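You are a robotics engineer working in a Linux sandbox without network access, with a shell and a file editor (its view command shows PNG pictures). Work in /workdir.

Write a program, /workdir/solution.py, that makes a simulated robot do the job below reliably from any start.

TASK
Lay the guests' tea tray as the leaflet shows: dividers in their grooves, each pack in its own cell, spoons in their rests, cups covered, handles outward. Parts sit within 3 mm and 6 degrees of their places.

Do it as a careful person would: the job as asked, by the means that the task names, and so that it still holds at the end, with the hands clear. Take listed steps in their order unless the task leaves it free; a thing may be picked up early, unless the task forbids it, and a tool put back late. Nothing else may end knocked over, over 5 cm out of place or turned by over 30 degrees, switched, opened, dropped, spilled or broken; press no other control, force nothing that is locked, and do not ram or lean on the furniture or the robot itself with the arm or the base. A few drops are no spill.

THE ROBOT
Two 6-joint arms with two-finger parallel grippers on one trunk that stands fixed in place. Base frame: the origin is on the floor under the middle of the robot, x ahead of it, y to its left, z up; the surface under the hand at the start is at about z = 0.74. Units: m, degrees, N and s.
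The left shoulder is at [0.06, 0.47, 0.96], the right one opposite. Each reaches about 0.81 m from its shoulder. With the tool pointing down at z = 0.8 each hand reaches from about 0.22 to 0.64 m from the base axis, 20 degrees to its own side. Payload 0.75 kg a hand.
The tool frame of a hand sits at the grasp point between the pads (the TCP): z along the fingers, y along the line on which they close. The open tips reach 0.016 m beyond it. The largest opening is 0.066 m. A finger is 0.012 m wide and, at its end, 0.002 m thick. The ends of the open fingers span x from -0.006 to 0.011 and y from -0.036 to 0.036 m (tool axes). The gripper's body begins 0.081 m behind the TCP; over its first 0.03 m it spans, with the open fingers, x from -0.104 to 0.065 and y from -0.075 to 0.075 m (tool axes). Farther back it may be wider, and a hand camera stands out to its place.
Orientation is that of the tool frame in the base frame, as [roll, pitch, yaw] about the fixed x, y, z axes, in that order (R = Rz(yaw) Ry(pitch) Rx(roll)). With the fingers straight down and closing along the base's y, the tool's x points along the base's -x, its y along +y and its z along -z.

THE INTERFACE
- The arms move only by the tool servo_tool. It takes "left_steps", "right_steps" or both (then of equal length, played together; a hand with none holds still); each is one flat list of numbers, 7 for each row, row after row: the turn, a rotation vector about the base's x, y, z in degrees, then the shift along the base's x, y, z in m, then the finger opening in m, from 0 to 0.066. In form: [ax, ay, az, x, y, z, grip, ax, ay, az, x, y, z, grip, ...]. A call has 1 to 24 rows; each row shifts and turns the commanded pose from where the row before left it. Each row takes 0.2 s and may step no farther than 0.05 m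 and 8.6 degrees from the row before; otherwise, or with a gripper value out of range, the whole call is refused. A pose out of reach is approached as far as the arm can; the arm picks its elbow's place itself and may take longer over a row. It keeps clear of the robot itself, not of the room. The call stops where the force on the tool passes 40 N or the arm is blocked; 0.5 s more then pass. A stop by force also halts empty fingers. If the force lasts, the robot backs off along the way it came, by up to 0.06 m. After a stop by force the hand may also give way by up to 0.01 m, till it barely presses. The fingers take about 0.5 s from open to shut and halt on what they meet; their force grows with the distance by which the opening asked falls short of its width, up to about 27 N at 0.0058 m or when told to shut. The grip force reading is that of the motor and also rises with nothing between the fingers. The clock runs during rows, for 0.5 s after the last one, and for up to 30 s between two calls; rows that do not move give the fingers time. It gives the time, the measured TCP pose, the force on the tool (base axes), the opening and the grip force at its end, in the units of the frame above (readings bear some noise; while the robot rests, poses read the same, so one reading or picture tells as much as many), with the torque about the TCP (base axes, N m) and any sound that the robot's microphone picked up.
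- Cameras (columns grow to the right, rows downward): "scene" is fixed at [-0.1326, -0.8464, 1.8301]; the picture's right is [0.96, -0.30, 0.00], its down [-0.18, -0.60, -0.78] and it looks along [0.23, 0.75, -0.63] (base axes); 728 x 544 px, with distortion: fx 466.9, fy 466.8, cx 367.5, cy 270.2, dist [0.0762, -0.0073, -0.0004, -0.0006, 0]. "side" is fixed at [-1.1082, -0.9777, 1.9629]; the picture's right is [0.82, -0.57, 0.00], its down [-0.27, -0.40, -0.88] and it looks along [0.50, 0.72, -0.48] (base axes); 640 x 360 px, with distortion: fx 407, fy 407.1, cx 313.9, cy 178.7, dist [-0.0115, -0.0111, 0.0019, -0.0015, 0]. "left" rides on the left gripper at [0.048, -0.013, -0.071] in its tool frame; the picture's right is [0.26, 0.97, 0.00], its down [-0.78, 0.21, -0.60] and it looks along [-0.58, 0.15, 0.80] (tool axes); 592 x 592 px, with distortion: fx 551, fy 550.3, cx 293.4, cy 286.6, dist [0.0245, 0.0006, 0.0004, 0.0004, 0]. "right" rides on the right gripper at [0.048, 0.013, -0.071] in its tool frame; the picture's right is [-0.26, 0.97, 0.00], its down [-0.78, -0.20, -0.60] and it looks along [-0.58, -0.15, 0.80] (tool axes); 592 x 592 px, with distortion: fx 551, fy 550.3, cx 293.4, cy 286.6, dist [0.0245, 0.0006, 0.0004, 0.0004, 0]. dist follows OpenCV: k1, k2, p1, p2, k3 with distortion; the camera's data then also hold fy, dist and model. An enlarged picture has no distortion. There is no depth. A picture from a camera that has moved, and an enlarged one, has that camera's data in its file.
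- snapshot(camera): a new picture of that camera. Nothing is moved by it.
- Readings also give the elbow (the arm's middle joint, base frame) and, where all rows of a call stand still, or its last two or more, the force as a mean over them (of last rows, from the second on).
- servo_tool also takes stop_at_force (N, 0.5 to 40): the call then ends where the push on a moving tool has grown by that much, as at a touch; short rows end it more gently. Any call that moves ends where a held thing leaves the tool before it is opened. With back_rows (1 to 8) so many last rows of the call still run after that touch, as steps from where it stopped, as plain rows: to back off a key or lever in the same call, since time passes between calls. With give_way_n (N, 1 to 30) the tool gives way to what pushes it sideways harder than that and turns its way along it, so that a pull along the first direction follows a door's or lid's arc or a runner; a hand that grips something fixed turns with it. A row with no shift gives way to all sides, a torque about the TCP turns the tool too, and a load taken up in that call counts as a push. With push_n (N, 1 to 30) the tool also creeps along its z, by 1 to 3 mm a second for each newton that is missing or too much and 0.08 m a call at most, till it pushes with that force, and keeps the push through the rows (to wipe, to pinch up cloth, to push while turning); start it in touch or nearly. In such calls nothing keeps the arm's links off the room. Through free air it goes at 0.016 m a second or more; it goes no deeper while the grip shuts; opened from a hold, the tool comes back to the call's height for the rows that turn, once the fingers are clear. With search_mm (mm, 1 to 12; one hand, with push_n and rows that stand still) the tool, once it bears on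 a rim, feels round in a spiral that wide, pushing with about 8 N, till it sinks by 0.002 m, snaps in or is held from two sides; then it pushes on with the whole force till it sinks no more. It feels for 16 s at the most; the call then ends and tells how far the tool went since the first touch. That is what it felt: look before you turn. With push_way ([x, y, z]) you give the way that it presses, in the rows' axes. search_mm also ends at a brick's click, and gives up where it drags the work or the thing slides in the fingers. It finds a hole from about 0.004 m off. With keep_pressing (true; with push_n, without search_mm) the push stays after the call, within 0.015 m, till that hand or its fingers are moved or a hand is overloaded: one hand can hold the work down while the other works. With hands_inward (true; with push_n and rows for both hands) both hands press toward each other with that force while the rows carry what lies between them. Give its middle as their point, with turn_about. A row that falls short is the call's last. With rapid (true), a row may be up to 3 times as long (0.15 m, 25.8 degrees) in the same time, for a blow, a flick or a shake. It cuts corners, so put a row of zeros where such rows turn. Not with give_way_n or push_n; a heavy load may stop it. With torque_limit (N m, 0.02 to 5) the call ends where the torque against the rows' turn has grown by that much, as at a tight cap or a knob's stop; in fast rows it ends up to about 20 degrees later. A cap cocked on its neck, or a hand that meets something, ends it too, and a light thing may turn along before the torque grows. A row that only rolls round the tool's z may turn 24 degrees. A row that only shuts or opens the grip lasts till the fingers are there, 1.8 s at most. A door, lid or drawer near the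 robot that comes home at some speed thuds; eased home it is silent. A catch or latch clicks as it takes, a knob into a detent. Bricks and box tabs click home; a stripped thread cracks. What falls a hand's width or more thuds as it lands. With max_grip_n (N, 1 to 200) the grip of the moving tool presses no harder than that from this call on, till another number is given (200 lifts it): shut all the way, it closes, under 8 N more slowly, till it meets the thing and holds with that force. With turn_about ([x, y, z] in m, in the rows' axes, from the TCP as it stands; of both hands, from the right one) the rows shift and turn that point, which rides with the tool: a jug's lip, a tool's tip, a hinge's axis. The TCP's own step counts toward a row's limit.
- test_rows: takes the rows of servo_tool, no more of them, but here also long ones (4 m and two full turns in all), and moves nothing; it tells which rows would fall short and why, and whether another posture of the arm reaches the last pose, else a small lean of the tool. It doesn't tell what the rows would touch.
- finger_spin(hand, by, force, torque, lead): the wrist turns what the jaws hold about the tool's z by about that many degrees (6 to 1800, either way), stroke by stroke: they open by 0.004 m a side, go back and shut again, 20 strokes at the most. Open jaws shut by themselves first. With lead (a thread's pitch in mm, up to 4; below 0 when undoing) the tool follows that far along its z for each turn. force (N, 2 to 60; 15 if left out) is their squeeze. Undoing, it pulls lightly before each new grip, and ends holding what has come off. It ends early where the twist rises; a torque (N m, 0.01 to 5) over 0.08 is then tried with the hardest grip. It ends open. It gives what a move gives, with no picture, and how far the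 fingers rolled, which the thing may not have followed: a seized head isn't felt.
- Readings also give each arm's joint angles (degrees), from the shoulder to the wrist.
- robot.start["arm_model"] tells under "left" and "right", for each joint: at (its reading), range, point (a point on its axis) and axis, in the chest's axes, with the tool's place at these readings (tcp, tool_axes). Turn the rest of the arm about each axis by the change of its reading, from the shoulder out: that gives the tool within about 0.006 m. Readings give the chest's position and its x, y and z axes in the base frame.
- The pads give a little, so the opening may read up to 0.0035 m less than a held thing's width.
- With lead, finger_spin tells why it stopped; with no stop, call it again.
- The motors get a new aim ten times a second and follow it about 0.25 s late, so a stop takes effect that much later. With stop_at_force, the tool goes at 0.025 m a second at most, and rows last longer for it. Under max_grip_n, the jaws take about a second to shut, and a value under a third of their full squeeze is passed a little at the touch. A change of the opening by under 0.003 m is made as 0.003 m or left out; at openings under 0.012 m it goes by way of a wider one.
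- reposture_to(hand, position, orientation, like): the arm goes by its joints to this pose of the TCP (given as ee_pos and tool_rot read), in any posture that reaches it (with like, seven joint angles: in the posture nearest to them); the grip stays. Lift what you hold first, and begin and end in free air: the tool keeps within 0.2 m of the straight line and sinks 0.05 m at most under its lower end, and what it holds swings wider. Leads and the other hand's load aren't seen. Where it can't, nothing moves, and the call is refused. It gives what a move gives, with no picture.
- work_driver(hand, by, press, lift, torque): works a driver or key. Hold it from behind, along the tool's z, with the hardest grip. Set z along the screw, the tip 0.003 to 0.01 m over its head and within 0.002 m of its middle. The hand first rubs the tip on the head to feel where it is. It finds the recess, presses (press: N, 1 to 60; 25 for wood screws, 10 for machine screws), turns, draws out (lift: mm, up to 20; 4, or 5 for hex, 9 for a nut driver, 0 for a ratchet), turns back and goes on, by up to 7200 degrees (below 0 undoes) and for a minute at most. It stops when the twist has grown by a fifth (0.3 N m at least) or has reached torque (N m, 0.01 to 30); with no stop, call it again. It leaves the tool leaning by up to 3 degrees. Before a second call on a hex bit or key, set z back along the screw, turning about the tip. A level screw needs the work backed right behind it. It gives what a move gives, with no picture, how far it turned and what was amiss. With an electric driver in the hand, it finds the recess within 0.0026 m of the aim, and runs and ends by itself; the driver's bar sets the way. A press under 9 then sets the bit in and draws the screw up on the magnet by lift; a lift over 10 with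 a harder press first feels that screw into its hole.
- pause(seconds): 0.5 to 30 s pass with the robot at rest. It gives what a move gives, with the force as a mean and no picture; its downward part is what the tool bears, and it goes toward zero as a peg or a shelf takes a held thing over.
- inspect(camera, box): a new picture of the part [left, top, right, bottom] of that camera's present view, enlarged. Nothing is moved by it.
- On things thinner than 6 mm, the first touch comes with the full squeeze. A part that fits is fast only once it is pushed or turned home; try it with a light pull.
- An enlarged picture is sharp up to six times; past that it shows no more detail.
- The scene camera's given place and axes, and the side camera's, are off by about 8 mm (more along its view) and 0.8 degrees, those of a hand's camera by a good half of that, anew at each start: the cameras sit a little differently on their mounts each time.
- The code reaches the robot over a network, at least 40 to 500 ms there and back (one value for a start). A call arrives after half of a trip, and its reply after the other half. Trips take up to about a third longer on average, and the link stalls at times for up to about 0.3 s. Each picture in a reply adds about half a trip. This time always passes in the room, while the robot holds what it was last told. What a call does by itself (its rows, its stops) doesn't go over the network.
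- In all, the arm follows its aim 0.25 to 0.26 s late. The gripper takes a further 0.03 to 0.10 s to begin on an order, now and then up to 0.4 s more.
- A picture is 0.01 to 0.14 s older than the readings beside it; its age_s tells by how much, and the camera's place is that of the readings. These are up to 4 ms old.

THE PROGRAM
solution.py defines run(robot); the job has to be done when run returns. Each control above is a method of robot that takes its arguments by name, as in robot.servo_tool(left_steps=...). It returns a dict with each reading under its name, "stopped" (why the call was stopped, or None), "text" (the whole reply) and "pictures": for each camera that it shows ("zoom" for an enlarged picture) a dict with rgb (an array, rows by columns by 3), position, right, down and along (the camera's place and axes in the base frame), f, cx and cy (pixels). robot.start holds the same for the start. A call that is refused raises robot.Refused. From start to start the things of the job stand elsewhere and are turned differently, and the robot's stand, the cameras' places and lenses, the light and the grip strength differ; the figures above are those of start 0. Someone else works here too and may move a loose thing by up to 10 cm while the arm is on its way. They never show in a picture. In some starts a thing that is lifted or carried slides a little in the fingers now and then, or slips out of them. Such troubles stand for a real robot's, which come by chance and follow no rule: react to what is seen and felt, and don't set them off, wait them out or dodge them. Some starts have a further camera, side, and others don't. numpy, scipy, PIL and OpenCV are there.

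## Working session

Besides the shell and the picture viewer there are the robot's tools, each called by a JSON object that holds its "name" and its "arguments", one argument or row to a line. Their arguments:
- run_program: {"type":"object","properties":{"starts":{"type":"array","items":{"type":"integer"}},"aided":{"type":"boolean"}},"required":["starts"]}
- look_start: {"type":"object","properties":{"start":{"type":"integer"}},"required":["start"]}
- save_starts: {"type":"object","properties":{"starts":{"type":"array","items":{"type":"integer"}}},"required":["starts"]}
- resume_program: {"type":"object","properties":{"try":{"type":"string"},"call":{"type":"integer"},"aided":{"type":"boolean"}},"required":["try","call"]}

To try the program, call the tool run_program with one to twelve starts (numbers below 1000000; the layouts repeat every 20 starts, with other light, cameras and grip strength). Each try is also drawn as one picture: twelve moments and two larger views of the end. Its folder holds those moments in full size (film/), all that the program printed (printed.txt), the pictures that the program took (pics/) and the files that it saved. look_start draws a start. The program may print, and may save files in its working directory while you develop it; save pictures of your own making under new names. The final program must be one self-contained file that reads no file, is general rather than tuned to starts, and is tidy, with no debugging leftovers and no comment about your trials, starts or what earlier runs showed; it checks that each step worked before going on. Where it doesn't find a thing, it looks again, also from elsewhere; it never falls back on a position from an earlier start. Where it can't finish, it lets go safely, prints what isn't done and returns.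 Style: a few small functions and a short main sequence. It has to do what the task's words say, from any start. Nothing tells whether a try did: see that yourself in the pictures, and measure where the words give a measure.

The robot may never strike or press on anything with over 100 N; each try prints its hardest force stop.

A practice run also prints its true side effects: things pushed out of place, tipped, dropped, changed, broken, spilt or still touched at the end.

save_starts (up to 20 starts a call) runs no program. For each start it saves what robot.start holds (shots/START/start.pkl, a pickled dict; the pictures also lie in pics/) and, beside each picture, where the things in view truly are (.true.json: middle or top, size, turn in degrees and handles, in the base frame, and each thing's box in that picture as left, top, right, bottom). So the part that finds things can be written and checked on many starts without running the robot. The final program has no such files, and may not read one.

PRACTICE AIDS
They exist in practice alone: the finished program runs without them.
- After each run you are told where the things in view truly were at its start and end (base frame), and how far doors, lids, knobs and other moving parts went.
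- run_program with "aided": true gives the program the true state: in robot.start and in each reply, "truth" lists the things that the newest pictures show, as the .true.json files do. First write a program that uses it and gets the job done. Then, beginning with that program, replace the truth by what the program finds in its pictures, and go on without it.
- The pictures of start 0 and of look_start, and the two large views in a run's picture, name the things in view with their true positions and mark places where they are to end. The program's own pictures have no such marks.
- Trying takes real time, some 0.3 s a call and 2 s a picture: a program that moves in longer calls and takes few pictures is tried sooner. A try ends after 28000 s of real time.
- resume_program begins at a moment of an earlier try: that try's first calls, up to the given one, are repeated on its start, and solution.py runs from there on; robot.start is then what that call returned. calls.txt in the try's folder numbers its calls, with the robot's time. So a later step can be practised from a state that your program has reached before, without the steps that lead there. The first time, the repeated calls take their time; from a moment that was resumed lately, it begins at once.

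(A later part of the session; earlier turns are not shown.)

```bash
cd /workdir && cat src/i_job.py
```

```text
# ---------------------------------------------------------------- what is known of the table

GOOD = 0.36
SEARCH_AREA = (0.24, 0.72), (-0.52, 0.66)


class Trouble(Exception):
    """A step did not work out and has to be tried afresh."""


class Part:
    def __init__(self, name, kind, colour):
        self.name, self.kind, self.colour = name, kind, colour
        self.pose = self.place = None


class Job:
    """The arms, and where the tray, the boards and the parts are."""

    def __init__(self, robot):
        self.arms = [Arm(robot, side) for side in SIGN]
        self.parts = [Part(name, step.kind, colour) for step in STEPS for name, colour in zip(step.names, step.colours)]
        self.tray = self.boards = self.ground = None

    def things(self, but=None):
        parts = [(part.kind.shape, part.pose) for part in self.parts if part is not but and part.pose is not None]
        return [(TRAY, self.tray), *self.boards, *parts]

    def terrain(self, but=None):
        return Terrain(self.ground, self.things(but))

    def around(self, point, but=None):
        """The things that may hide something at a point."""
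        return [(shape, T, -0.4 * MM) for shape, T in self.things(but) if norm(T[:2, 3] - point[:2]) < shape.radius + 0.1]

    def shift_tray(self, T):
        for part in self.parts:
            if part.pose is not None and (abs((inv(self.tray) @ part.pose)[:2, 3]) < (0.17, 0.12)).all():
                part.pose = T @ inv(self.tray) @ part.pose
        self.tray = T


def park(arm):
    arm.gap = OPEN
    arm.follow([arm.solve(shift(0.25, -SIGN[arm.side] * 0.45, 1.08) @ turn("y", 180))])


def travel(job, arm, goal, terrain, load=np.zeros((0, 3))):
    """Takes the tool to a pose over everything, after the other hand has made room."""
    for other in job.arms:
        if other is not arm and abs(other.tool[1, 3]) + other.tool[2, 3] < 1.48:
            other.gap = OPEN
            other.follow(route(other, shift(0.25, -SIGN[other.side] * 0.45, 1.08) @ turn("y", 180), terrain, hand(66)))
    arm.follow(route(arm, goal, terrain, np.vstack([hand(66 if not len(load) else round(arm.width / MM)), load])), 0.7 if len(load) else 1)


def survey(job):
    """Looks over the whole table with both hands and calibrates them on what they see."""
    views = []
    park(job.arms[1])
    for arm, ys in zip(job.arms, ((-0.12, 0.64), (-0.5, 0.25))):
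        arm.lens.mask(fingers(66), arm.lens.pose @ inv(arm.mount), 2 * MM)
        points, own = grid((0.27, 0.74), ys, 0.05, TABLE + 0.04).reshape(-1, 3), []
        for _ in range(9):
            arm.move(best_outlook(arm, points, own, 0.38), 1)
            own.append(arm.look())
        park(arm)
        calibrate_camera(arm, own)
        views += own
    align_views(job.arms, views)
    fixtures = find_fixtures(views)
    for reaches, freedom in STAGES:
        fixtures, misfits = bundle(job.arms, views, fixtures, reaches, freedom)
    note("calibrated", len(misfits), np.median(misfits), (misfits > 5).sum(), fixtures[0][1][:2, 3], heading(fixtures[0][1]))  #D
    job.tray, job.boards = fixtures[0][1], fixtures[1:]
    return views


def locate(job, part, views, area):
    """Finds a part in the views: in its stand, or else by its colour."""
    kind, known = part.kind, [(shape, T, 0) for shape, T in job.things(part)[3:]]
    stands = {DIVIDERS: job.boards[0][1] @ shift(np.array([-75, 0, 75]) * MM, 0, 8 * MM),
              SPOONS: job.boards[1][1] @ shift(np.array([-90, -35]) * MM, -76 * MM, 20 * MM)}
    for T in stands.get(kind, ()):
        if all(norm(T[:3, 3] - other[:3, 3]) > 0.02 for _, other, _ in known):
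            T, score, _ = fit(kind.shape, T, best_views(views, T[:3, 3], 8), (6, 4, 2, 1, 1), spread(2, 3), job.around(T[:3, 3], part))
            if score > 0.45:
                part.pose = T
                return True
    for spot in likely_spots(kind, part.colour, views, grid(*area, 0.005, TABLE + 0.005), known)[:12]:
        score, T = identify(kind, part.colour, views, spot, known)
        if score > GOOD and all(shape.depth(moved(inv(other) @ T, kind.inside)).max() < 3 * MM for shape, other, _ in known):
            part.pose = T
            return True
    return False


def look_over(job, area, count):
    """New views of an area, by the hand on whose side it lies."""
    arm, views = job.arms[int(np.mean(area[1]) < 0.04)], []
    arm.gap, points = OPEN, grid(*area, 0.03, TABLE + 0.03).reshape(-1, 3)
    for _ in range(count):
        travel(job, arm, best_outlook(arm, points, views, 0.28), job.terrain())
        views.append(arm.look())
    return views


def search(job, part, near):
    """Looks for a part afresh: round a point if there is one, then over each part of the table."""
    part.pose = None
    xs, ys = SEARCH_AREA
    areas = [(half, (y, y + 0.4)) for y in (0.26, -0.13, -0.52) for half in ((0.47, xs[1]), (xs[0], 0.5))]
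    areas.sort(key=lambda area: norm(np.mean(area, 1) - near[:2]))
    nearby = np.clip(near[0] + np.array([-0.14, 0.14]), *xs), np.clip(near[1] + np.array([-0.14, 0.14]), *ys)
    for area in [nearby, *areas]:
        note("search", part.name, np.array(area).ravel())  #D
        if locate(job, part, look_over(job, area, 4), area):
            note("found", part.name, part.pose[:3, 3], tilt(part.pose))  #D
            return
    raise Trouble(f"the {part.name} was not found")


def take_stock(job):
    views = survey(job)
    for part in sorted(job.parts, key=lambda part: part.kind is MILKS):
        locate(job, part, views, SEARCH_AREA)
    job.ground = bare_ground(views, job.things())
    for step in STEPS:
        for part in job.parts:
            if part.kind is step.kind and part.pose is None:
                search(job, part, job.boards[step.side == "right"][1][:3, 3])


def refit_tray(job, view, held=()):
    others = [(shape, T, 1.5 * MM) for shape, T in [*job.things()[3:], *held]]
    T, score, _ = fit(TRAY, job.tray, [view], (8, 4, 2, 1, 1), spread((0.02, 0.02, 0.2), (1, 1, 0.1)), others)
    note("  tray", score, dp(job.tray, T))  #D
    if score > 0.35:
        job.shift_tray(shift(*T[:2, 3], TABLE) @ turn("z", heading(T)))


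# ---------------------------------------------------------------- handling

def confirm(job, part, view):
    """Fits a part anew in a close view."""
    T, score, _ = fit(part.kind.shape, part.pose, [view], (10, 6, 3, 2, 1.5), spread(1, 2), job.around(part.pose[:3, 3], part))
    note("  confirm", score, dp(part.pose, T))  #D
    if score < 0.3:
        return False
    part.pose = T
    return True


def pick(job, part, carry):
    """Takes a part up; gives its pose in the tool's frame."""
    arm, tips = carry.arm, np.array([PINCH + (0, s * carry.width * MM / 2, 0) for s in (-1, 1)])
    part.pose, arm.gap = carry.start, opening(carry.width) * MM
    travel(job, arm, part.pose @ carry.grip @ shift(z=-BACK), job.terrain())
    for back in (0.03, 0):
        if not confirm(job, part, arm.look()):
            arm.move(carry.start @ carry.grip @ shift(z=-BACK))
            search(job, part, part.pose[:3, 3])
            raise Trouble("it was not where it had been")
        arm.settle(part.pose @ carry.grip @ shift(z=-back), tips, 1.2 * MM, 3)
    arm.set_gap(0, max_grip_n=part.kind.squeeze)
    hold = inv(arm.tool) @ part.pose
    note("  gripped", arm.width * 1e3, dp(inv(carry.grip), hold))  #D
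    if abs(arm.width - carry.width * MM) > 4.5 * MM:
        arm.set_gap(opening(carry.width) * MM)
        arm.move(arm.tool @ shift(z=-BACK))
        raise Trouble("the grip missed")
    off = untwist(hold @ carry.grip)
    hold = twist(off * (0, 1, 0, 1, 0, 1)) @ inv(carry.grip)
    part.pose = None
    arm.move(shift(z=0.03) @ arm.tool)
    return hold


def held_pose(arm, part, hold, view):
    tool = view.pose @ inv(arm.mount)
    T, score, _ = fit(part.kind.shape, tool @ hold, [view], (16, 10, 6, 3, 2, 2), spread(1, 1))
    note("  held", score, dp(hold, inv(tool) @ T))  #D
    return inv(tool) @ T


def lower(arm, end, hold, rim):
    """Lowers a held part in short steps; gives the height at which it stopped."""
    def height():
        return (arm.tool @ hold)[2, 3] - end[2, 3]

    aims = np.r_[np.arange(rim - 0.005, 0.002, -0.008), -0.002]
    for aim in aims:
        arm.move(shift(z=aim) @ end @ inv(hold), 0.3, touching=True)
        note("   lower", aim * 1e3, dp(end, arm.tool @ hold), arm.force)  #D
        if height() - max(aim, 0) > 3 * MM:
            break
    return height()


def put(job, part, carry, hold):
    """Sets a held part down, into a place of the tray or on level ground."""
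    arm, kind, spot = carry.arm, part.kind, inv(job.tray) @ carry.end
    in_place = any(norm((place - spot)[:3, 3]) < 5 * MM for step in STEPS for place in step.places)
    rim, end = kind.rim * in_place, carry.end
    load = moved(hold, skin(kind.shape.hulls, 10 * MM))
    travel(job, arm, shift(z=rim + 0.02) @ end @ inv(hold), job.terrain(), load)
    for attempt in range(4):
        view = arm.look()
        hold = held_pose(arm, part, hold, view)
        if in_place:
            refit_tray(job, view, [(kind.shape, arm.tool @ hold)])
            end = job.tray @ spot
        foot = moved(hold, kind.shape.corners[kind.shape.corners[:, 2] < 2 * MM])
        arm.settle(shift(z=rim + 0.004) @ end @ inv(hold), foot, (0.5 if in_place else 3) * MM)
        height = lower(arm, end, hold, rim)
        note("  lowered to", height * 1e3, dp(end, arm.tool @ hold))  #D
        if height < 3 * MM:
            break
        arm.move(shift(z=rim + 0.02) @ end @ inv(hold))
    part.pose = end
    arm.set_gap(opening(carry.width) * MM)
    arm.move(arm.tool @ shift(z=-BACK))
    view = arm.look()
    if in_place:
        refit_tray(job, view)
    if not confirm(job, part, view):
        search(job, part, part.pose[:3, 3])


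def draw_tray(job):
    """Draws the tray nearer by its rim where the arms could not otherwise serve all its places."""
    goal = better_tray_pose(job.arms, job.tray, Terrain(job.ground, job.things()[1:]))
    pull = (goal - job.tray)[:3, 3]
    note("pull", pull)  #D
    if not pull.any():
        return
    holds = [job.tray @ turn("z", side) @ shift(along, -(0.167 if side % 180 else 0.117), z) @ turn("z", flip) @ turn("y", 180 + lean) @ shift(*-PINCH)
             for side, flip, lean, z in itertools.product((0, 90, 180, 270), (0, 180), range(-40, 41, 10), (0.0285, 0.0295))
             for along in np.arange(-0.15, 0.151, 0.01) if abs(along) < (0.101 if side % 180 else 1)]
    holds, terrain = np.array(holds), job.terrain()
    aside = norm(unit((holds - job.tray)[:, :2, 3]) - unit(pull[:2]))
    costs = np.array([reach_cost(arm, holds) + reach_cost(arm, shift(*pull) @ holds) for arm in job.arms])
    costs += terrain.crowding(holds, hand(17)) + (aside / 0.12) ** 2 + 500 * holds[:, 2, 3] - 380
    a, k = np.unravel_index(costs.argmin(), costs.shape)
    arm, grip = job.arms[a], inv(job.tray) @ holds[k]
    note(" pull grip", arm.side, costs.min(), grip[:3, 3] * 1e3, 180 - tilt(grip))  #D
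    arm.gap = 17 * MM
    travel(job, arm, job.tray @ grip @ shift(z=-BACK), terrain)
    for back in (0.015, 0):
        arm.settle(job.tray @ grip @ shift(z=-back), PINCH[None], MM, 3)
    arm.set_gap(0, max_grip_n=200)
    note(" rim gripped", arm.width * 1e3)  #D
    start, sag = arm.tool, arm.sag
    target = shift(*pull) @ start
    arm.follow(arm.solve(shift(*np.linspace(0 * pull, pull, 4)[1:].T) @ start), 0.25)
    for _ in range(2):
        note(" pulled", (arm.tool - target)[:3, 3] * 1e3, arm.force)  #D
        if norm((arm.tool - target)[:3, 3]) > 4 * MM:
            arm.move(target, 0.25)
    arm.sag = sag
    arm.move(arm.tool, 0.3)
    job.tray = shift(*(arm.tool - start)[:2, 3]) @ job.tray
    arm.set_gap(17 * MM)
    arm.move(arm.tool @ shift(z=-BACK))
    refind_tray(job)


def refind_tray(job):
    centre = job.tray[:2, 3, None]
    views = look_over(job, centre + np.array([-0.15, 0.15]), 3)
    T = find_slab(views, TRAY, centre[1] + (-0.12, 0.12), heading(job.tray) + np.arange(-24, 25, 2), job.boards)
    others = [(shape, at, 1.5 * MM) for shape, at in job.things()[3:]]
    T, score, _ = fit(TRAY, T, views, (12, 8, 5, 3, 2, 1, 1), spread((0.01, 0.01, 4), (10, 10, 0.05)), others)
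    note(" tray refound", score, dp(job.tray, T))  #D
    job.shift_tray(shift(*T[:2, 3], TABLE) @ turn("z", heading(T)))


def misplaced(job, part, place):
    """Whether a part is farther from a place than a good result allows."""
    offs = [untwist(inv(job.tray @ place @ twin) @ part.pose) for twin in part.kind.twins]
    off = min(offs, key=lambda x: norm(x[:3]))
    angle = np.degrees(norm(off[:2] if len(offs) > 4 else off[:3]))
    note("  off", norm(off[3:]) * 1e3, angle)  #D
    return norm(off[3:]) > 2.5 * MM or angle > 4.5


def fill(job, step, name, place):
    """Brings a part of that name to a place of the tray."""
    for attempt in range(7):
        free = [part for part in job.parts if part.name == name and part.place is None]
        vacant = [job.tray @ T for T in step.places if not any(part.place is T for part in job.parts)]
        try:
            plans = []
            for part in free:
                if part.pose is None:
                    search(job, part, job.arms[step.side == "right"].tool[:3, 3])
                plans.append((plan_carry(job.arms, step.kind, part.pose, job.tray @ place, [], job.terrain(part)), part))
            if min(carry.cost for carry, _ in plans) > CARRY_COST + 2.5:
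                plans = []
                for part in free:
                    terrain = job.terrain(part)
                    stops = possible_stops(step.kind, part.pose, vacant, job.tray, terrain)
                    plans.append((plan_carry(job.arms, step.kind, part.pose, job.tray @ place, stops, terrain), part))
            carry, part = min(plans, key=lambda plan: plan[0].cost)
            note("CARRY", name, carry.arm.side, carry.cost, "final" if carry.final else "stop", carry.start[:2, 3], carry.end[:2, 3], "lean", 180 - tilt(np.array([carry.start, carry.end]) @ carry.grip), carry.width)  #D
            if np.isinf(carry.cost):
                return False
            put(job, part, carry, pick(job, part, carry))
            if carry.final and not misplaced(job, part, place):
                part.place = place
                return True
        except (Trouble, Stopped) as trouble:
            note("TROUBLE", name, trouble)  #D
            if isinstance(trouble, Stopped): raise  #D
    return False


def run(robot):
    job = Job(robot)
    take_stock(job)
    draw_tray(job)
    for step in STEPS:
        tasks = sorted(zip(step.names, step.places), key=lambda task: -norm((job.tray @ task[1])[:3, 3] - shoulder(step.side)))
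        for name, place in tasks:
            if not fill(job, step, name, place):
                print("Not done:", name)
    for arm in job.arms:
        arm.follow(route(arm, shift(0.25, -SIGN[arm.side] * 0.45, 1.08) @ turn("y", 180), job.terrain(), hand(66)))
```

```bash
cd /workdir && cat src/h_plan.py src/g_find.py
```

```text
# ---------------------------------------------------------------- grips, obstacles and plans

PINCH = np.array([4.5, 0, 8]) * MM
BACK, SPARE, CARRY_COST = 0.07, 11, 4.0
MARGINS, BEYOND_EDGE = (1, 3, 6, 10, 16), 0.002


def skin(hulls, step):
    """Points spread over the surfaces of convex pieces."""
    points = []
    for hull in hulls:
        planes = ConvexHull(hull).equations
        axes = [np.linspace(a, b, int((b - a) / step) + 2) for a, b in zip(hull.min(0), hull.max(0))]
        p = np.stack(np.meshgrid(*axes), -1).reshape(-1, 3)
        p = p[abs((p @ planes[:, :3].T + planes[:, 3]).max(1)) < 0.7 * step]
        for _ in range(3):
            beyond = p @ planes[:, :3].T + planes[:, 3]
            p = p - planes[beyond.argmax(1), :3] * beyond.max(1)[:, None]
        points.append(p)
    return np.vstack(points)


@functools.cache
def hand(gap):
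    """Points on the hand with its fingers this many millimetres apart."""
    hulls = fingers(gap).hulls
    return np.vstack([skin(hulls[::2], 6 * MM), skin(hulls[1::2], 14 * MM), skin(PALM.hulls, 22 * MM)])


def opening(width):
    return min(66, round(width + SPARE))


@functools.cache
def grips(kind):
    """Tool poses in the part's frame at which the hand clears the part, with their widths and costs."""
    rows = []
    for (width, azimuths, point, cost), lean in itertools.product(kind.holds, range(-128, 129, 8)):
        for azimuth in azimuths:
            G = shift(*np.multiply(point, MM)) @ turn("z", azimuth) @ turn("y", 180 + lean) @ shift(*-PINCH)
            points = hand(opening(width))
            if (kind.shape.depth(moved(G, points)) < np.where(points[:, 2] > -0.04, -1 * MM, -5 * MM)).all():
                rows.append((G, width, cost))
    return [np.array(column) for column in zip(*rows)]


def cells(points):
    return np.clip((points[..., :2] - np.array(AREA)[:, 0]) / MM, 0, np.ptp(AREA, axis=1) / MM - 2).round().astype(np.int32)


def paint(heights, things):
    for hull in sorted((moved(T, hull) for shape, T in things for hull in shape.hulls), key=lambda h: h[:, 2].max()):
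        cv2.fillConvexPoly(heights, cv2.convexHull(cells(hull)[:, ::-1]), hull[:, 2].max())
    return heights


def disc(radius):
    return cv2.getStructuringElement(cv2.MORPH_ELLIPSE, (2 * radius + 1,) * 2)


def bare_ground(views, things):
    """Heights without the job's things: whatever else is not seen to be table counts as an obstacle."""
    points = grid(*AREA, 4 * MM, TABLE)
    size = np.round(np.ptp(AREA, axis=1)[::-1] / MM).astype(int)
    unknown = cv2.resize(np.float32(votes(views, "table", points)), size) < 0.2
    known = cv2.dilate(paint(np.zeros(unknown.shape, np.float32), things), disc(12)) > 0
    x = AREA[0][0] + np.arange(size[1])[:, None] * MM
    other = cv2.morphologyEx(np.uint8(unknown & ~known), cv2.MORPH_OPEN, disc(9))
    front = percentile_filter((x * other * (x < 0.33)).max(0), 65, 400)
    return np.float32(TABLE + np.where(x <= front, BEYOND_EDGE, other * np.interp(x, (0.7, 0.8), (0.022, 0.12))))


class Terrain:
    """The heights of all that stands on the table, and the same grown by each margin."""

    def __init__(self, ground, things):
        self.heights = paint(ground.copy(), things)
        self.grown = np.array([cv2.dilate(self.heights, disc(m)) + np.float32(m * MM) for m in MARGINS])

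    def clear(self, points, level):
        at = cells(points)
        return (points[..., 2] > self.grown[level, at[..., 0], at[..., 1]]).all(-1)

    def crowding(self, tools, points):
        """The cost of the hand's nearness to other things; its tips may come nearest."""
        level, cost = np.digitize(-points[:, 2], (0.0, 0.05)), np.zeros(len(tools))
        for first in range(0, len(tools), 200):
            body = moved(tools[first:first + 200], points)
            passed = sum(self.clear(body, level + k) for k in range(3))
            cost[first:first + 200] = np.array([np.inf, 1.2, 0.3, 0])[passed]
        return cost

    def level_spots(self, tray, radius, spacing):
        """Places where a part of this radius (millimetres) can stand for a while, densest between the arms."""
        heights = self.heights[::3, ::3].copy()
        for x, y, r in RECESSES:
            cv2.circle(heights, cells(moved(tray, np.array([[x, y, 0]]) * MM))[0, ::-1] // 3, r // 3 + 1, 0, -1)
        low, high = cv2.erode(heights, disc(radius // 3)), cv2.dilate(heights, disc(radius // 3 + 2))
        level = (high - low < MM) & (abs(high[..., None] - (TABLE, BOARD, TABLE + 0.02)) < 0.5 * MM).any(-1)
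        points = np.c_[np.argwhere(level) * 3 * MM + np.array(AREA)[:, 0], high[level]]
        points = points[(points[:, 0] > 0.26) & (points[:, 0] < 0.58) & (abs(points[:, 1]) < 0.5)]
        spots = []
        while len(points):
            spots.append(points[norm(points[:, :2] - (0.3, 0)).argmin()])
            points = points[norm(points - spots[-1]) > spacing * (1 + 6 * abs(spots[-1][1]))]
        return shift(*np.reshape(spots, (-1, 3)).T)


def reach_cost(arm, tools):
    """The cost of the arm's posture at each tool pose: infinite where it cannot work there."""
    lean = 180 - tilt(tools)
    near = (lean < 62) & (norm(tools[..., :3, 3] - HAND * tools[..., :3, 2] - shoulder(arm.side)) < UPPER + FORE + 0.02)
    T, cost = tools[near], np.full(lean.shape, np.inf)
    q = arm.solve(T)
    room = np.min([slack(q), slack(arm.solve(T @ shift(z=-BACK))), slack(arm.solve(shift(z=0.05) @ T)) + 4], 0)
    posture = 8 / (np.maximum(room, 0) + 2) + (q[:, 3] / 90) ** 2 + 0.4 * (q[:, 5] / 120) ** 2
    cost[near] = np.where(room > 1, (lean[near] / 35) ** 2 + posture, np.inf)
    return cost


def grip_costs(arm, kind, poses, terrain):
    """The cost of each grip of each of a part's symmetric twins at each pose."""
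    holds, widths, costs = grips(kind)
    tools = poses[:, None, None] @ kind.twins[:, None] @ holds
    cost = reach_cost(arm, tools) + costs
    for width in set(widths):
        open_to = np.isfinite(cost) & (widths == width)
        cost[open_to] += terrain.crowding(tools[open_to], hand(opening(width)))
    return cost


def possible_stops(kind, start, vacant, tray, terrain):
    """Poses in which a part can be put down on its way: vacant places of its kind, and level ground."""
    stops = [T @ turn("z", yaw) for T in vacant for yaw in (range(0, 360, 30) if kind is CUPS else [0])]
    if kind in (DIVIDERS, SPOONS):
        return stops
    lying = np.argmax([((rest @ kind.twins)[:, 2, :3] @ start[2, :3]).max() for rest in kind.rests])
    for rest in kind.rests[sorted({0, lying})]:
        corners = moved(rest, kind.shape.corners - kind.middle)
        attitude = shift(z=-corners[:, 2].min()) @ rest @ shift(*-kind.middle)
        yaws = range(0, 360 // len(kind.twins) if rest[2, 2] == 1 else 360, 30)
        radius = int(np.percentile(norm(corners[:, :2]), 40) / MM)
        spots = terrain.level_spots(tray, radius, 0.02 if len(yaws) == 1 else 0.035)
        stops += list((spots[:, None] @ turn("z", yaws) @ attitude).reshape(-1, 4, 4))
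    upper = kind.shape.corners[kind.shape.corners[:, 2] > 0.014]
    return [T for T in stops if kind is not CUPS or terrain.clear(moved(T, upper), 0)]


Carry = collections.namedtuple("Carry", "cost arm start grip width end final")


def plan_carry(arms, kind, start, goal, stops, terrain):
    """The first carry on the cheapest way to the goal, which may lead over stops to change grip or hand."""
    rolls = np.array([0, -12, 12, -24, 24] if kind is SPOONS else [0])  # a spoon let go aslant drops flat
    poses = np.array([start, goal, *stops])[:, None] @ shift(z=abs(rolls) * MM / 12) @ turn("y", rolls)
    costs = np.array([[grip_costs(arm, kind, T, terrain) for T in poses] for arm in arms]) + (rolls[:, None, None] / 18) ** 2
    picks, puts = costs[:, :, 0].min(2), costs.min((2, 3))
    to_go = np.r_[np.inf, 0, np.full(len(stops), np.inf)]
    for _ in range(2):
        onward = (puts + to_go[:, None]).min(1, keepdims=True)
        to_go[2:] = (picks + onward).min((0, 2))[2:] + CARRY_COST
    total = picks[:, :1] + puts + to_go[:, None]
    a, s, g = np.unravel_index(total.argmin(), total.shape)
    roll, twin = divmod(costs[a, s, :, :, g].argmin(), len(kind.twins))
    return Carry(total.min(), arms[a], start @ kind.twins[costs[a, 0, 0, :, g].argmin()], grips(kind)[0][g], grips(kind)[1][g],
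                 poses[s, roll] @ kind.twins[twin], s == 1)


def route(arm, goal, terrain, body):
    """Joint waypoints to a tool pose: up as far as need be, across, and down."""
    last = arm.solve(goal)
    for up, down in sorted(itertools.product((0, 0.03, 0.06, 0.1, 0.14, 0.19), repeat=2), key=sum):
        corners = [np.clip(arm.solve(shift(z=dz) @ T), np.add(JOINT_LOW, 2), np.add(JOINT_HIGH, -2)) for dz, T in ((up, arm.tool), (down, goal))]
        elbow, wrist, read = links(arm.side, np.linspace(*corners, 30))
        forearm = np.linspace(elbow[:, :3, 3], wrist[:, :3, 3], 20, axis=1) - (0, 0, 0.035)
        points = np.hstack([moved(arm.true(read), body), forearm])
        if terrain.clear(points - (0, 0, 0.008), -1).all():
            break
    return corners[:up > 0] + corners[1:][:down > 0] + [last]


def tray_costs(arms, trays):
    """How awkward the whole job is for each pose of the tray, if each step's parts come from its usual side."""
    total = np.zeros(len(trays))
    for step in STEPS:
        tools = np.array(step.places)[:, None, None] @ step.kind.twins[:, None] @ grips(step.kind)[0]
        steep = 180 - tilt(tools[0]) < (45 if len(step.kind.twins) < 5 else 30)
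        cost = {arm.side: np.array([reach_cost(arm, T @ tools[:, steep]).min(1) for T in trays]) for arm in arms}
        own = cost.pop(step.side)
        over = cost.popitem()[1] + CARRY_COST + (own.min(1, keepdims=True) if step.kind in (DIVIDERS, SPOONS) else 2)
        total += np.minimum(np.minimum(own, over), 40).sum(1)
    return total


def better_tray_pose(arms, tray, terrain):
    """Where to draw the tray so that the arms reach its places; it stays if little is gained."""
    outline, trays, prices = skin(TRAY.hulls[:1], 10 * MM) * (1, 1, 0), [tray], [0]
    for dx, dy in itertools.product(np.arange(0, -0.24, -0.015), np.arange(-0.12, 0.121, 0.015)):
        way, length = shift(*np.linspace((0, 0), (dx, dy), 10)[2:].T) @ tray, np.hypot(dx, dy)
        at = cells(moved(way, outline))
        free = (terrain.grown[1, at[..., 0], at[..., 1]] < TABLE + 0.006).all()
        overhang = (terrain.heights[at[-1, :, 0], at[-1, :, 1]] > TABLE + MM).mean()
        if length > 0.03 and free and overhang < 0.1:
            trays.append(way[-1])
            prices.append(3 + 2 * (length > 0.048) + 15 * length + 100 * overhang)
    return trays[np.argmin(tray_costs(arms, trays) + prices)]


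# ---------------------------------------------------------------- finding the parts

class Kind:
    """What parts of one kind share.

    rests: the ways it can lie. twins: its symmetry. squeeze: the grip's force. rim: how far it goes into its place.
    holds: grips as width, headings of the closing line, the point pinched (millimetres) and a cost.
    """

    def __init__(self, shape, rests, twins, squeeze, rim, holds):
        self.shape, self.rests, self.twins = shape, np.array(rests), np.array(twins)
        self.squeeze, self.rim, self.holds = squeeze, rim * MM, holds
        low, high = shape.corners.min(0), shape.corners.max(0)
        self.middle = np.array([0, 0, high[2] / 2])
        cloud = np.random.default_rng(0).uniform(low, high, (1500, 3))
        self.inside = cloud[shape.depth(cloud) > 0][:120]


UPRIGHT, HALF_TURNS, ANY_TURN = np.eye(4), turn("z", [0, 180]), turn("z", range(0, 360, 15))
DIVIDERS = Kind(DIVIDER, [turn("y", 90)], [*HALF_TURNS, *HALF_TURNS @ shift(z=48 * MM) @ turn("y", 180)], 27, 30,
                [(56.5, [0], (0, 0, 41), 0), (56.5, [0], (0, 0, 44), 0.5)])
PACKS = Kind(PACK, [UPRIGHT, turn("y", 90), turn("x", 90)], HALF_TURNS, 20, 48,
             [(48, [0], (0, 0, 50), 0), (48, [0], (0, 0, 58), 0.3), (32, [90], (0, 0, 52), 1), (32, [90], (0, 0, 60), 1.3),
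              (48, [0], (0, 0, 33), 0.5)])
BOTTLES = Kind(BOTTLE, [UPRIGHT, turn("y", 90)], ANY_TURN, 27, 10, [(52.2, [0], (0, 0, 85), 0), (30, [0], (0, 0, 135), 2)])
MILKS = Kind(MILK, [UPRIGHT, turn("y", 80), turn("y", 180)], ANY_TURN, 14, 8, [(36, [0], (0, 0, 19), 0), (36, [0], (0, 0, 23), 0.4)])
SPOONS = Kind(SPOON, [UPRIGHT], [UPRIGHT], 27, 6,
              [(8.6, [90, 270], (0, y, 3), cost) for y, cost in ((0, 0), (-10, 0.2), (-22, 0.8))])
CUPS = Kind(CUP, [UPRIGHT, turn("x", 90)], [UPRIGHT], 27, 10, [(60, range(0, 360, 15), (0, 0, 52), 0)])
COVERS = Kind(COVER, [UPRIGHT, turn("y", 140)], ANY_TURN, 27, 6, [(16, [0], (0, 0, 22), 0), (16, [0], (0, 0, 25), 0.5)])

Step = collections.namedtuple("Step", "names kind colours side places")


def places(*rows):
    return [shift(x * MM, y * MM, z * MM) @ turn("z", yaw) for x, y, z, yaw in rows]


STEPS = [  # the leaflet's steps; places in the tray's frame
    Step(["divider"] * 3, DIVIDERS, ["wood"] * 3, "left", places(*[(x, 76, 20, 0) for x in (-114, -76, -38)])),
    Step(["green tea", "breakfast tea", "coffee", "sugar"], PACKS, ["green", "red", "purple", "yellow"], "left",
         places(*[(x, 76, 20, 0) for x in (-133, -95, -57, -19)])),
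    Step(["bottle"], BOTTLES, ["blue and white"], "right", places((110, 68, 10, 0))),
    Step(["milk"] * 2, MILKS, ["blue and white"] * 2, "left", places((0, -18, 12, 0), (0, -78, 12, 0))),
    Step(["spoon"] * 2, SPOONS, ["white"] * 2, "right", places((-50, -45.5, 32, 0), (50, -45.5, 32, 0))),
    Step(["cup"] * 2, CUPS, ["white"] * 2, "right", places((-108, -40, 10, 180), (108, -40, 10, 0))),
    Step(["cover"] * 2, COVERS, ["teal"] * 2, "right", places((-108, -40, 70, 0), (108, -40, 70, 0)))]


def likely_spots(kind, colour, views, points, others):
    """Where a patch of the colour and of about the part's size stands out, the clearest first."""
    spots = []
    for rest in kind.rests[:2]:
        height, size = np.ptp(moved(rest, kind.inside)[:, 2]) * 0.6, np.sqrt(kind.inside[:, :2].var(0).mean()) / 0.005
        capped = colour == "blue and white" and rest[2, 2] == 1
        share = np.float32(votes(views, "blue" if capped else colour, points + (0, 0, 2 * kind.middle[2] if capped else height)))
        contrast = cv2.GaussianBlur(share, (0, 0), 0.7 * size) - cv2.GaussianBlur(share, (0, 0), 2 * size)
        peaks = (contrast == cv2.dilate(contrast, np.ones((7, 7)))) & (contrast > 0.04)
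        spots += zip(contrast[peaks] * (1 + capped), points[peaks])
    kept = []
    for _, spot in sorted(spots, key=lambda s: -s[0]):
        taken = any(shape.depth(moved(inv(T), spot + np.outer((0.01, 0.025), (0, 0, 1)))).max() > -4 * MM for shape, T, _ in others)
        if not taken and all(norm(spot - other) > 0.012 for other in kept):
            kept.append(spot)
    return kept


def apart(kind, A, B):
    """How far the shape moves from one pose to another, its symmetry aside."""
    return norm(moved(A @ kind.twins, kind.inside[:30]) - moved(B, kind.inside[:30])).mean(-1).min()


def distinct(kind, poses):
    kept = []
    for T in poses:
        if all(apart(kind, T, other) > 3 * MM for other in kept):
            kept.append(T)
    return kept


def best_views(views, point, count):
    """Near views of a point, from directions well apart."""
    views, chosen = [v for v in views if v.shows(v.project(point + 0.015 * np.r_[np.eye(3), -np.eye(3)])).all()], []
    while views and len(chosen) < count:
        rays = np.array([view.pose[:3, 3] - point for view in chosen + views])
        gaps = norm(unit(rays[len(chosen):, None]) - unit(rays[:len(chosen)])).min(1, initial=1)
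        chosen.append(views.pop(np.argmax((0.15 + gaps) / norm(rays[len(chosen):]))))
    return chosen


def turned_to_handle(T, views, others):
    def likeness(T):
        edges = fit(CUP_HANDLE, T, views, (1.5,), spread((0.1, 0.1, 3), 0.1), [*others, (CUP, T, -2 * MM)])[1]
        return edges + 0.5 * votes(views, "white", moved(T, CUP_HANDLE.corners[::6])).mean()
    return max(T @ turn("z", range(0, 360, 8)), key=likeness)


def turned_to_label(T, views, others):
    """A pack bears its lettering on the upper half of its narrow faces."""
    def lettering(T):
        total = 0.0
        for view, s in itertools.product(views, (-1, 1)):
            face = T @ shift(y=s * 24 * MM) @ turn("x", 90)
            points, eye = moved(face, grid((-0.012, 0.0121), (0.037, 0.0591), 0.001)), view.pose[:3, 3]
            hidden = any(shape.hides(moved(inv(at), points[::6, ::6].reshape(-1, 3)), moved(inv(at), eye[None])[0], 0).any() for shape, at, _ in others)
            if unit(eye - face[:3, 3]) @ T[:3, 1] * s > 0.15 and view.shows(view.project(points)).all() and not hidden:
                patch = cv2.remap(view.rgb, np.float32(view.project(points)), None, cv2.INTER_LINEAR).mean(2)
                total += (patch - cv2.blur(patch, (7, 1))).std() / (patch.mean() + 10)
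        return total
    return max(T, T @ shift(z=66 * MM) @ turn("x", 180), key=lettering)


def likeness(kind, colour, views, T, edges):
    return edges * np.sqrt(votes(views, colour, moved(T, kind.inside)).mean())


def identify(kind, colour, all_views, spot, others):
    """The part's best pose near a spot on the ground, with a score from its edges and its colour."""
    views = best_views(all_views, spot + kind.middle / 2, 5)
    if len(views) < 2:
        return 0.0, None
    stencils = [view.stencil(colour) for view in views]
    T = (turn("z", range(0, 360, 30))[:, None] @ kind.rests).reshape(-1, 4, 4) @ shift(*-kind.middle)
    poses = distinct(kind, shift(spot[0], spot[1], spot[2] - moved(T, kind.shape.corners)[..., 2].min(1)) @ T)
    plain = fit(kind.shape, poses[0], views, (8, 6, 4), spread(4, 6), others)[0]
    for pictures, reaches, keep in ((stencils, (10, 7, 4), 10), (stencils, (4, 2), 6), (views, (4, 2, 1, 1), 1)):
        fits = sorted((fit(kind.shape, T, pictures, reaches, spread(6, 6), others) for T in poses), key=lambda f: -f[1])
        poses = distinct(kind, [f[0] for f in fits])[:keep] + [plain]
    views, T = best_views(all_views, spot + kind.middle / 2, 9), poses[0]
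    if kind is CUPS:
        T = turned_to_handle(T, views, others)
    if kind is PACKS:
        T = turned_to_label(T, views, others)
    T, score, _ = fit(kind.shape, T, views, (2, 1, 1), spread(4, 3), others)
    return likeness(kind, colour, views, T, score), T
```

```bash
cd /workdir && cat src/b_shape.py src/c_view.py dev/debug.py
```

```text
# ---------------------------------------------------------------- shapes

def edge(a, b, n1, n2, sharp=True, step=4.0):
    """Samples of an edge as rows of point, direction, the two faces' normals and sharpness."""
    a, b = np.array(a, float), np.array(b, float)
    count = max(1, int(norm(b - a) / step))
    along = (np.arange(count)[:, None] + 0.5) / count
    return np.c_[(a + along * (b - a)) * MM, np.tile(np.r_[unit(b - a), n1, n2, sharp], (count, 1))]


def convex(corners, sharp=True, step=4.0):
    hull, rows = ConvexHull(corners), []
    for face, k in itertools.product(range(len(hull.simplices)), range(3)):
        other = hull.neighbors[face, k]
        m, n = hull.equations[[face, other], :3]
        if face < other and m @ n < 0.999:
            rows.append(edge(*hull.points[np.delete(hull.simplices[face], k)], m, n, sharp, step))
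    return np.vstack(rows), hull.points * MM


def block(x0, x1, y0, y1, z0, z1, step=4.0):
    return convex(list(itertools.product((x0, x1), (y0, y1), (z0, z1))), step=step)


def lathe(*profile, at=np.eye(4), facets=40):
    """A round body from (radius, height) points that run from its foot over its outside."""
    line = np.array([(r, 0, z) for r, z in profile], float)
    normals = np.cross((0, 1, 0), unit(np.diff(line, axis=0)))
    rings = [np.r_[p * MM, 0, 1, 0, m, n, m @ n < 0.8] for p, m, n in zip(line[1:-1], normals, normals[1:])]
    half = turn("z", 180 / facets)[:3, :3]
    ribs = [edge(a, b, half @ n, n @ half, False) for a, b, n in zip(line, line[1:], normals) if abs(n[2]) < 0.99]
    rows = np.vstack(rings + ribs)
    turns = turn("z", np.arange(facets) * 360 / facets)
    rows = np.vstack([placed(at @ T, rows) for T in turns])
    return rows, moved(at @ turns[::2], line * MM).reshape(-1, 3)


def rod(a, b, radius):
    """A tube between two points (x, z) of the plane y = 0."""
    d = np.subtract(b, a)
    at = shift(a[0] * MM, 0, a[1] * MM) @ turn("y", np.degrees(np.arctan2(*d)))
    rows, corners = lathe((0, 0), (radius, 0), (radius, norm(d)), (0, norm(d)), at=at, facets=12)
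    return rows[rows[:, 12] == 0], corners


def ring(x, y, z, radius, upright=False):
    """A circular edge on a level face, or on an upright round one."""
    normal = (1, 0, 0) if upright else (0, 0, 1)
    row = np.r_[radius * MM, 0, 0, 0, 1, 0, normal, normal, 1][None]
    return np.vstack([placed(shift(x * MM, y * MM, z * MM) @ turn("z", a), row) for a in range(0, 360, 9)])


def placed(T, rows):
    vectors = rows[:, :12].reshape(-1, 4, 3) @ T[:3, :3].T
    vectors[:, 0] += T[:3, 3]
    vectors[:, 1] = unit(vectors[:, 1])
    return np.c_[vectors.reshape(-1, 12), rows[:, 12]]


class Shape:
    """A union of convex pieces: its edge samples, and the corners and planes of each piece."""

    def __init__(self, *pieces, marks=()):
        self.hulls = [corners[ConvexHull(corners).vertices] for _, corners in pieces]
        planes = [np.unique(ConvexHull(h).equations.round(6), axis=0) for h in self.hulls]
        self.planes, self.firsts = np.vstack(planes), np.cumsum([0] + [len(p) for p in planes[:-1]])
        self.corners = np.vstack(self.hulls)
        self.radius = norm(self.corners).max()
        rows = np.vstack([rows for rows, _ in pieces])
        p, m, n = rows[:, :3], rows[:, 6:9] * MM / 5, rows[:, 9:12] * MM / 5
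        filled = sum(self.depth(p + step) > 0 for step in (m + n, m - n, n - m))
        self.edges = np.vstack([rows[(filled % 2 == 0) | (abs((m * n).sum(1)) > 1e-9)], *marks])

    def depth(self, points):
        """How far points lie inside the shape (negative: outside)."""
        beyond = points @ self.planes[:, :3].T + self.planes[:, 3]
        return -np.maximum.reduceat(beyond, self.firsts, axis=1).min(1)

    def hides(self, points, eye, margin):
        """Which points the shape, grown by the margin, hides from the eye."""
        a = points @ self.planes[:, :3].T + self.planes[:, 3] - margin
        b = self.planes[:, :3] @ eye + self.planes[:, 3] - margin
        cross = a / (a - b + 1e-12)
        enters = np.maximum.reduceat(np.where(a > 0, np.where(b > 0, 2, cross), 0), self.firsts, axis=1)
        leaves = np.minimum.reduceat(np.where(b > 0, cross, 1), self.firsts, axis=1)
        return (enters < leaves).any(1)


def spoon_rests(xs, ys, z):
    pieces = []
    for x, y in itertools.product(xs, ys):
        pieces.append(block(x - 10.3, x + 10.3, y - 3, y + 3, z, z + 12, 3))
        pieces += [block(x + 6.4 * s, x + 10.3 * s, y - 3, y + 3, z + 12, z + 18, 3) for s in (-1, 1)]
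    return pieces


def tray_shape():
    pieces = [block(-170, 170, -120, 120, 0, 20, 7), *spoon_rests((-50, 50), (-29, -90), 20)]
    for s in (-1, 1):
        pieces += [block(-170, 170, 114 * s, 120 * s, 20, 26, 7), block(164 * s, 170 * s, -114, 114, 20, 26, 7),
                   block(-156, 4, 76 + 29 * s, 76 + 33 * s, 20, 50, 5), block(-76 + 74 * s, -76 + 80 * s, 47, 105, 20, 50, 5)]
        pieces += [block(a, b, 76 + 25 * s, 76 + 29 * s, 20, 50)
                   for a, b in ((-150, -116.5), (-111.5, -78.5), (-73.5, -40.5), (-35.5, -2))]
    return Shape(*pieces, marks=[ring(x, y, 20, r) for x, y, r in RECESSES])


def finger(s, gap):
    """The outline of a finger's blade, then the bulge behind it."""
    blade = [(x, y, 15) for x in (-0.3, 9.5) for y in (-0.2, 1.6)] + [(x, y, -35) for x in (-18.7, 19.2) for y in (5, 24.3)]
    bulge = [(x * k, y, z) for k in (-1, 1) for y in (5, 24.5) for x, z in ((18, -29), (29, -35), (33, -46), (21, -76))]
    rows, corners = convex([(x, s * (y + gap / 2), z) for x, y, z in blade], False, 1.0)
    return (rows[rows[:, 2] > -0.026], corners), (rows[:0], np.array([(x, s * (y + gap / 2), z) for x, y, z in bulge]) * MM)


@functools.cache
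def fingers(gap):
    return Shape(*finger(-1, gap), *finger(1, gap))


RECESSES = (110, 68, 27), (108, -40, 31), (-108, -40, 31), (0, -18, 17), (0, -78, 17)
HANDLE = [rod(a, b, 3.5) for a, b in itertools.pairwise(((29, 22), (43, 25), (49, 32), (49, 51), (43, 57), (29, 57)))]
BOWL = shift(0, 41 * MM) @ np.diag([1, 17.5 / 12, 1, 1])
TRAY = tray_shape()
RACK_BOARD = Shape(block(-120, 120, -150, 150, 0, 8, 7), block(-100, 100, -37, 37, 8, 24, 5))
SPOON_BOARD = Shape(block(-120, 120, -150, 150, 0, 8, 7), *spoon_rests((-90, -35), (-120, -59), 8))
DIVIDER = Shape(block(-1.85, 1.85, -28.25, 28.25, 0, 48, 3))
PACK = Shape(block(-16, 16, -24, 24, 0, 66, 3))
MILK = Shape(lathe((0, 0), (13.9, 0), (17, 26.4), (0, 26.4)), lathe((0, 26.4), (18.5, 26.4), (18.5, 27.3), (0, 27.3)))
BOTTLE = Shape(lathe((0, 0), (26.1, 0), (26.1, 100), (14, 126), (0, 126)), lathe((0, 128), (15, 128), (15, 142), (0, 142)),
               marks=[ring(0, 0, 40.5, 26.1, True), ring(0, 0, 85.5, 26.1, True)])
SPOON = Shape(block(-4.3, 4.3, -58, 24, 0, 3, 3), lathe((0, -1), (6, -1), (12, 3.5), (0, 3.5), at=BOWL))
CUP_HANDLE = Shape(*HANDLE)
CUP = Shape(lathe((0, 0), (30, 0), (30, 66), (0, 66)), *HANDLE, marks=[ring(0, 0, 66, 26.5)])
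COVER = Shape(lathe((0, 0), (25, 0), (25, 6), (0, 6)), lathe((0, 6), (31, 6), (31, 8.5), (8, 12.5), (0, 12.5)),
              lathe((0, 12.5), (8, 12.5), (8, 26), (7, 28.8), (0, 28.8)))
PALM = Shape(block(-22, 22, -75, 75, -100, -76), block(38, 66, -24, 24, -94, -69), block(-114, -35, -36, 36, -141, -98),
             block(-38, 38, -38, 38, -228, -100))


# ---------------------------------------------------------------- fitting shapes to pictures

COLOURS = {  # hue and saturation, each from and to
    "wood": (14, 50, 0.22, 1), "table": (75, 170, 0.08, 0.5), "white": (0, 360, 0, 0.3),
    "green": (110, 160, 0.55, 1), "red": (-15, 16, 0.65, 1), "purple": (250, 300, 0.35, 1),
    "yellow": (42, 58, 0.65, 1), "teal": (160, 192, 0.25, 1), "blue": (203, 245, 0.28, 1)}


class View:
    """A picture with the pose of its camera."""

    def __init__(self, picture):
        self.rgb = np.ascontiguousarray(picture["rgb"], np.uint8)
        axes = np.array([picture["right"], picture["down"], picture["along"]]).T
        self.read = self.pose = pose(Rotation.from_matrix(axes).as_matrix(), picture["position"])
        self.focal = np.array([picture["f"], picture.get("fy", picture["f"])])
        self.centre = np.array([picture["cx"], picture["cy"]])
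        self.lens = np.array(picture.get("dist", np.zeros(5)))
        self.blind, self.maps, self.inner_edges = np.zeros(self.rgb.shape[:2], np.uint8), {}, True

    def project(self, points):
        c = moved(inv(self.pose), points)
        xy = np.clip(c[..., :2] / np.maximum(c[..., 2:], 1e-4), -3, 3)
        r, (k1, k2, p1, p2, _) = (xy * xy).sum(-1, keepdims=True), self.lens
        return (xy * (1 + k1 * r + k2 * r * r + 2 * xy @ [[p2], [p1]]) + r * (p2, p1)) * self.focal + self.centre

    def mask(self, shape, T, margin):
        """Marks the pixels that a shape near the camera covers."""
        size = np.array(self.blind.shape[::-1])
        grid = np.stack(np.meshgrid(*[np.arange(1.5, n, 4) for n in size]), -1)
        xy = (grid.reshape(-1, 2) - self.centre) / self.focal
        xy /= 1 + self.lens[0] * (xy * xy).sum(1, keepdims=True)
        C = inv(T) @ self.pose
        hidden = shape.hides(moved(C, np.c_[xy, np.ones(len(xy))]), C[:3, 3], margin)
        self.blind = cv2.dilate(cv2.resize(np.uint8(hidden.reshape(grid.shape[:2])), size), np.ones((5, 5)))

    def shows(self, pixels):
        size = np.array(self.blind.shape[::-1])
        at = np.clip(pixels, 0, size - 1).astype(int)
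        return ((pixels > 4) & (pixels < size - 5)).all(-1) & (self.blind[at[..., 1], at[..., 0]] == 0)

    def coloured(self, colour):
        """Which pixels have a colour, at half the picture's size."""
        if colour not in self.maps:
            small = cv2.pyrDown(self.rgb).astype(np.float32) / self.arm.cast
            hue, saturation, value = cv2.split(cv2.cvtColor(small, cv2.COLOR_RGB2HSV))
            for name, (a, b, low, high) in COLOURS.items():
                self.maps[name] = ((hue - a) % 360 <= b - a) & (saturation >= low) & (saturation <= high) & (value > 14)
            self.maps["white"] &= ~self.maps["table"]
            self.maps["blue and white"] = self.maps["blue"] | self.maps["white"]
        return self.maps[colour]

    def stencil(self, colour):
        """This view with nothing in it but the outlines of one colour."""
        view = copy.copy(self)
        view.rgb = cv2.cvtColor(cv2.pyrUp(cv2.medianBlur(60 * np.uint8(self.coloured(colour)), 3)), cv2.COLOR_GRAY2RGB)
        view.inner_edges = False
        return view

    def sample(self, image, points):
        """A half-size image's values where points appear, and whether they are in view."""
        pixels = self.project(points)
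        seen = self.shows(pixels)
        at = (pixels * seen[..., None] / 2 + 0.5).astype(int)
        return image[at[..., 1], at[..., 0]] * seen, seen

    def outline(self, shape, T, others=()):
        """The visible edge samples of a shape: points in its frame, pixels and pixel normals."""
        eye, e = (inv(T) @ self.pose)[:3, 3], shape.edges
        a, b = (((eye - e[:, :3]) * e[:, k:k + 3]).sum(1) > 0 for k in (6, 9))
        e = e[np.where((e[:, 12] > 0) & self.inner_edges, a | b, a != b)]
        e = e[self.shows(self.project(moved(T, e[:, :3])))]
        e = e[~shape.hides(e[:, :3], eye, -0.4 * MM)]
        for other, at, margin in others:
            back = inv(at)
            e = e[~other.hides(moved(back @ T, e[:, :3]), (back @ self.pose)[:3, 3], margin)]
        pixels = self.project(moved(T, e[:, :3]))
        along = unit(self.project(moved(T, e[:, :3] + 1e-4 * e[:, 3:6])) - pixels)
        return e[:, :3], pixels, along[:, ::-1] * (-1, 1)

    def nearest_edges(self, pixels, normals, reach):
        """Offset along each normal to the likeliest edge, and that edge's clarity (0 to 1)."""
        half = int(3 * reach + 3)
        steps, side = np.arange(-half, half + 1), normals[:, None, ::-1] * (1, -1)
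        lines = pixels[:, None] + steps[:, None] * normals[:, None]
        strips = [cv2.remap(self.rgb, (lines + k * side).astype(np.float32), None, cv2.INTER_LINEAR,
                            borderMode=cv2.BORDER_REPLICATE).astype(np.float32) for k in (-2.6, -1.3, 0, 1.3, 2.6)]
        mean = sum(strips) / 5
        across = norm(mean[:, 2:] - mean[:, :-2])
        lengthwise = norm(strips[0] + strips[1] - strips[3] - strips[4])[:, 2:-2] / 2
        before, here, after = across[:, :-2], across[:, 1:-1], across[:, 2:]
        contrast = np.maximum(here - 0.5 * lengthwise, 0) / (mean[:, 2:-2].mean(2) + 25)
        clarity = ((here >= after) & (here > before)) * contrast ** 2 / (contrast ** 2 + 0.15 ** 2)
        at = np.arange(len(pixels)), (clarity * np.exp(-0.3 * (steps[2:-2] / reach) ** 2)).argmax(1)
        fine = 0.5 * (before - after)[at] / ((before + after - 2 * here)[at] - 1e-6)
        return steps[2:-2][at[1]] + np.clip(fine, -0.5, 0.5), clarity[at]

    def sensitivity(self, T, points, normals):
        """How a twist of the pose T moves its points along their pixel normals."""
        C = inv(self.pose) @ T
        c, n = moved(C, points), normals * self.focal
        g = np.c_[n / c[:, 2:], -(n * c[:, :2]).sum(1) / c[:, 2] ** 2] @ C[:3, :3]
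        return np.c_[np.cross(points, g), g]


def fit(shape, start, views, reaches, freedom, others=()):
    """Fits a pose to the pictures' edges, coarse to fine. Gives pose, share of edges met, information."""
    T, prior = start, np.diag(freedom ** -2.0)
    for reach in reaches:
        rows = []
        for view in views:
            points, pixels, normals = view.outline(shape, T, others)
            if len(points):
                rows.append(np.c_[view.sensitivity(T, points, normals), np.array(view.nearest_edges(pixels, normals, reach)).T])
        if not rows:
            return start, 0.0, prior
        rows = np.vstack(rows)
        J, offset, clarity, x = rows[:, :6], rows[:, 6], rows[:, 7], np.zeros(6)
        for _ in range(4):
            weight = clarity / (1 + ((offset - J @ x) / (0.8 * reach)) ** 2) ** 2 / reach ** 2
            information = J.T @ (J * weight[:, None]) + prior
            x = np.linalg.solve(information, J.T @ (weight * offset) - prior @ untwist(inv(start) @ T))
        T = T @ twist(x)
    return T, (clarity * np.exp(-0.5 * ((offset - J @ x) / reach) ** 2)).sum() / (len(rows) + 15), information



def votes(views, colour, points):
    """For each point, the share of the views in which it shows the colour."""
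    hits, seen = np.sum([view.sample(view.coloured(colour), points) for view in views], 0)
    return hits / (seen + 0.5)


import pickle as _pk, time as _tm, traceback as _tb
np.set_printoptions(precision=3, suppress=True, linewidth=200)
class Recorder:
    def __init__(s, robot):
        s.r, s.Refused, s.start, s.f, s.n, s.truth = robot, robot.Refused, robot.start, open('log.pkl', 'wb'), 0, robot.start.get('truth')
        s.keep('start', {}, robot.start)
    def keep(s, name, k, r):
        d = {a: b for a, b in r.items() if a != 'pictures'}
        d['pictures'] = {c: {a: b for a, b in p.items() if a != 'rgb'} for c, p in r.get('pictures', {}).items()}
        s.last = d; s.truth = d.get('truth', s.truth)
        _pk.dump((name, k, d), s.f); s.f.flush()
    def __getattr__(s, name):
        def call(**k):
            s.n += 1
            try: r = getattr(s.r, name)(**k)
            except s.Refused as e:
                _pk.dump((name, k, {'refused': str(e)}), s.f); raise
            s.keep(name, k, r); return r
        return call
_run = run
def run(robot):
    global REC
    REC = robot if 'replay' in dir(type(robot)) else Recorder(robot)
    try: _run(REC)
    except Exception: note('CRASH', _tb.format_exc()); print('CRASH', _tb.format_exc().splitlines()[-1])
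    import resource; print('cpu %.0f s, %d MB' % (_tm.process_time(), resource.getrusage(0).ru_maxrss / 1024))

def note(*a):
    if a[0].startswith('   ') and not VERBOSE: return
    print('%4.0f' % REC.last.get('time_s', 0), '#%d' % REC.n, *[('%.2f' % x if isinstance(x, (float, np.floating)) else np.round(x, 2) if isinstance(x, np.ndarray) else x) for x in a], file=NOTES, flush=True)
def dp(A, B):
    x = untwist(inv(A) @ B); return 'mm[%.1f %.1f %.1f] deg[%.1f %.1f %.1f]' % (*x[3:] * 1e3, *np.degrees(x[:3]))
def keep(name, *a):
    _pk.dump(('keep', name, a), REC.f); REC.f.flush()
VERBOSE = True
NOTES = open('notes.txt', 'w')
```

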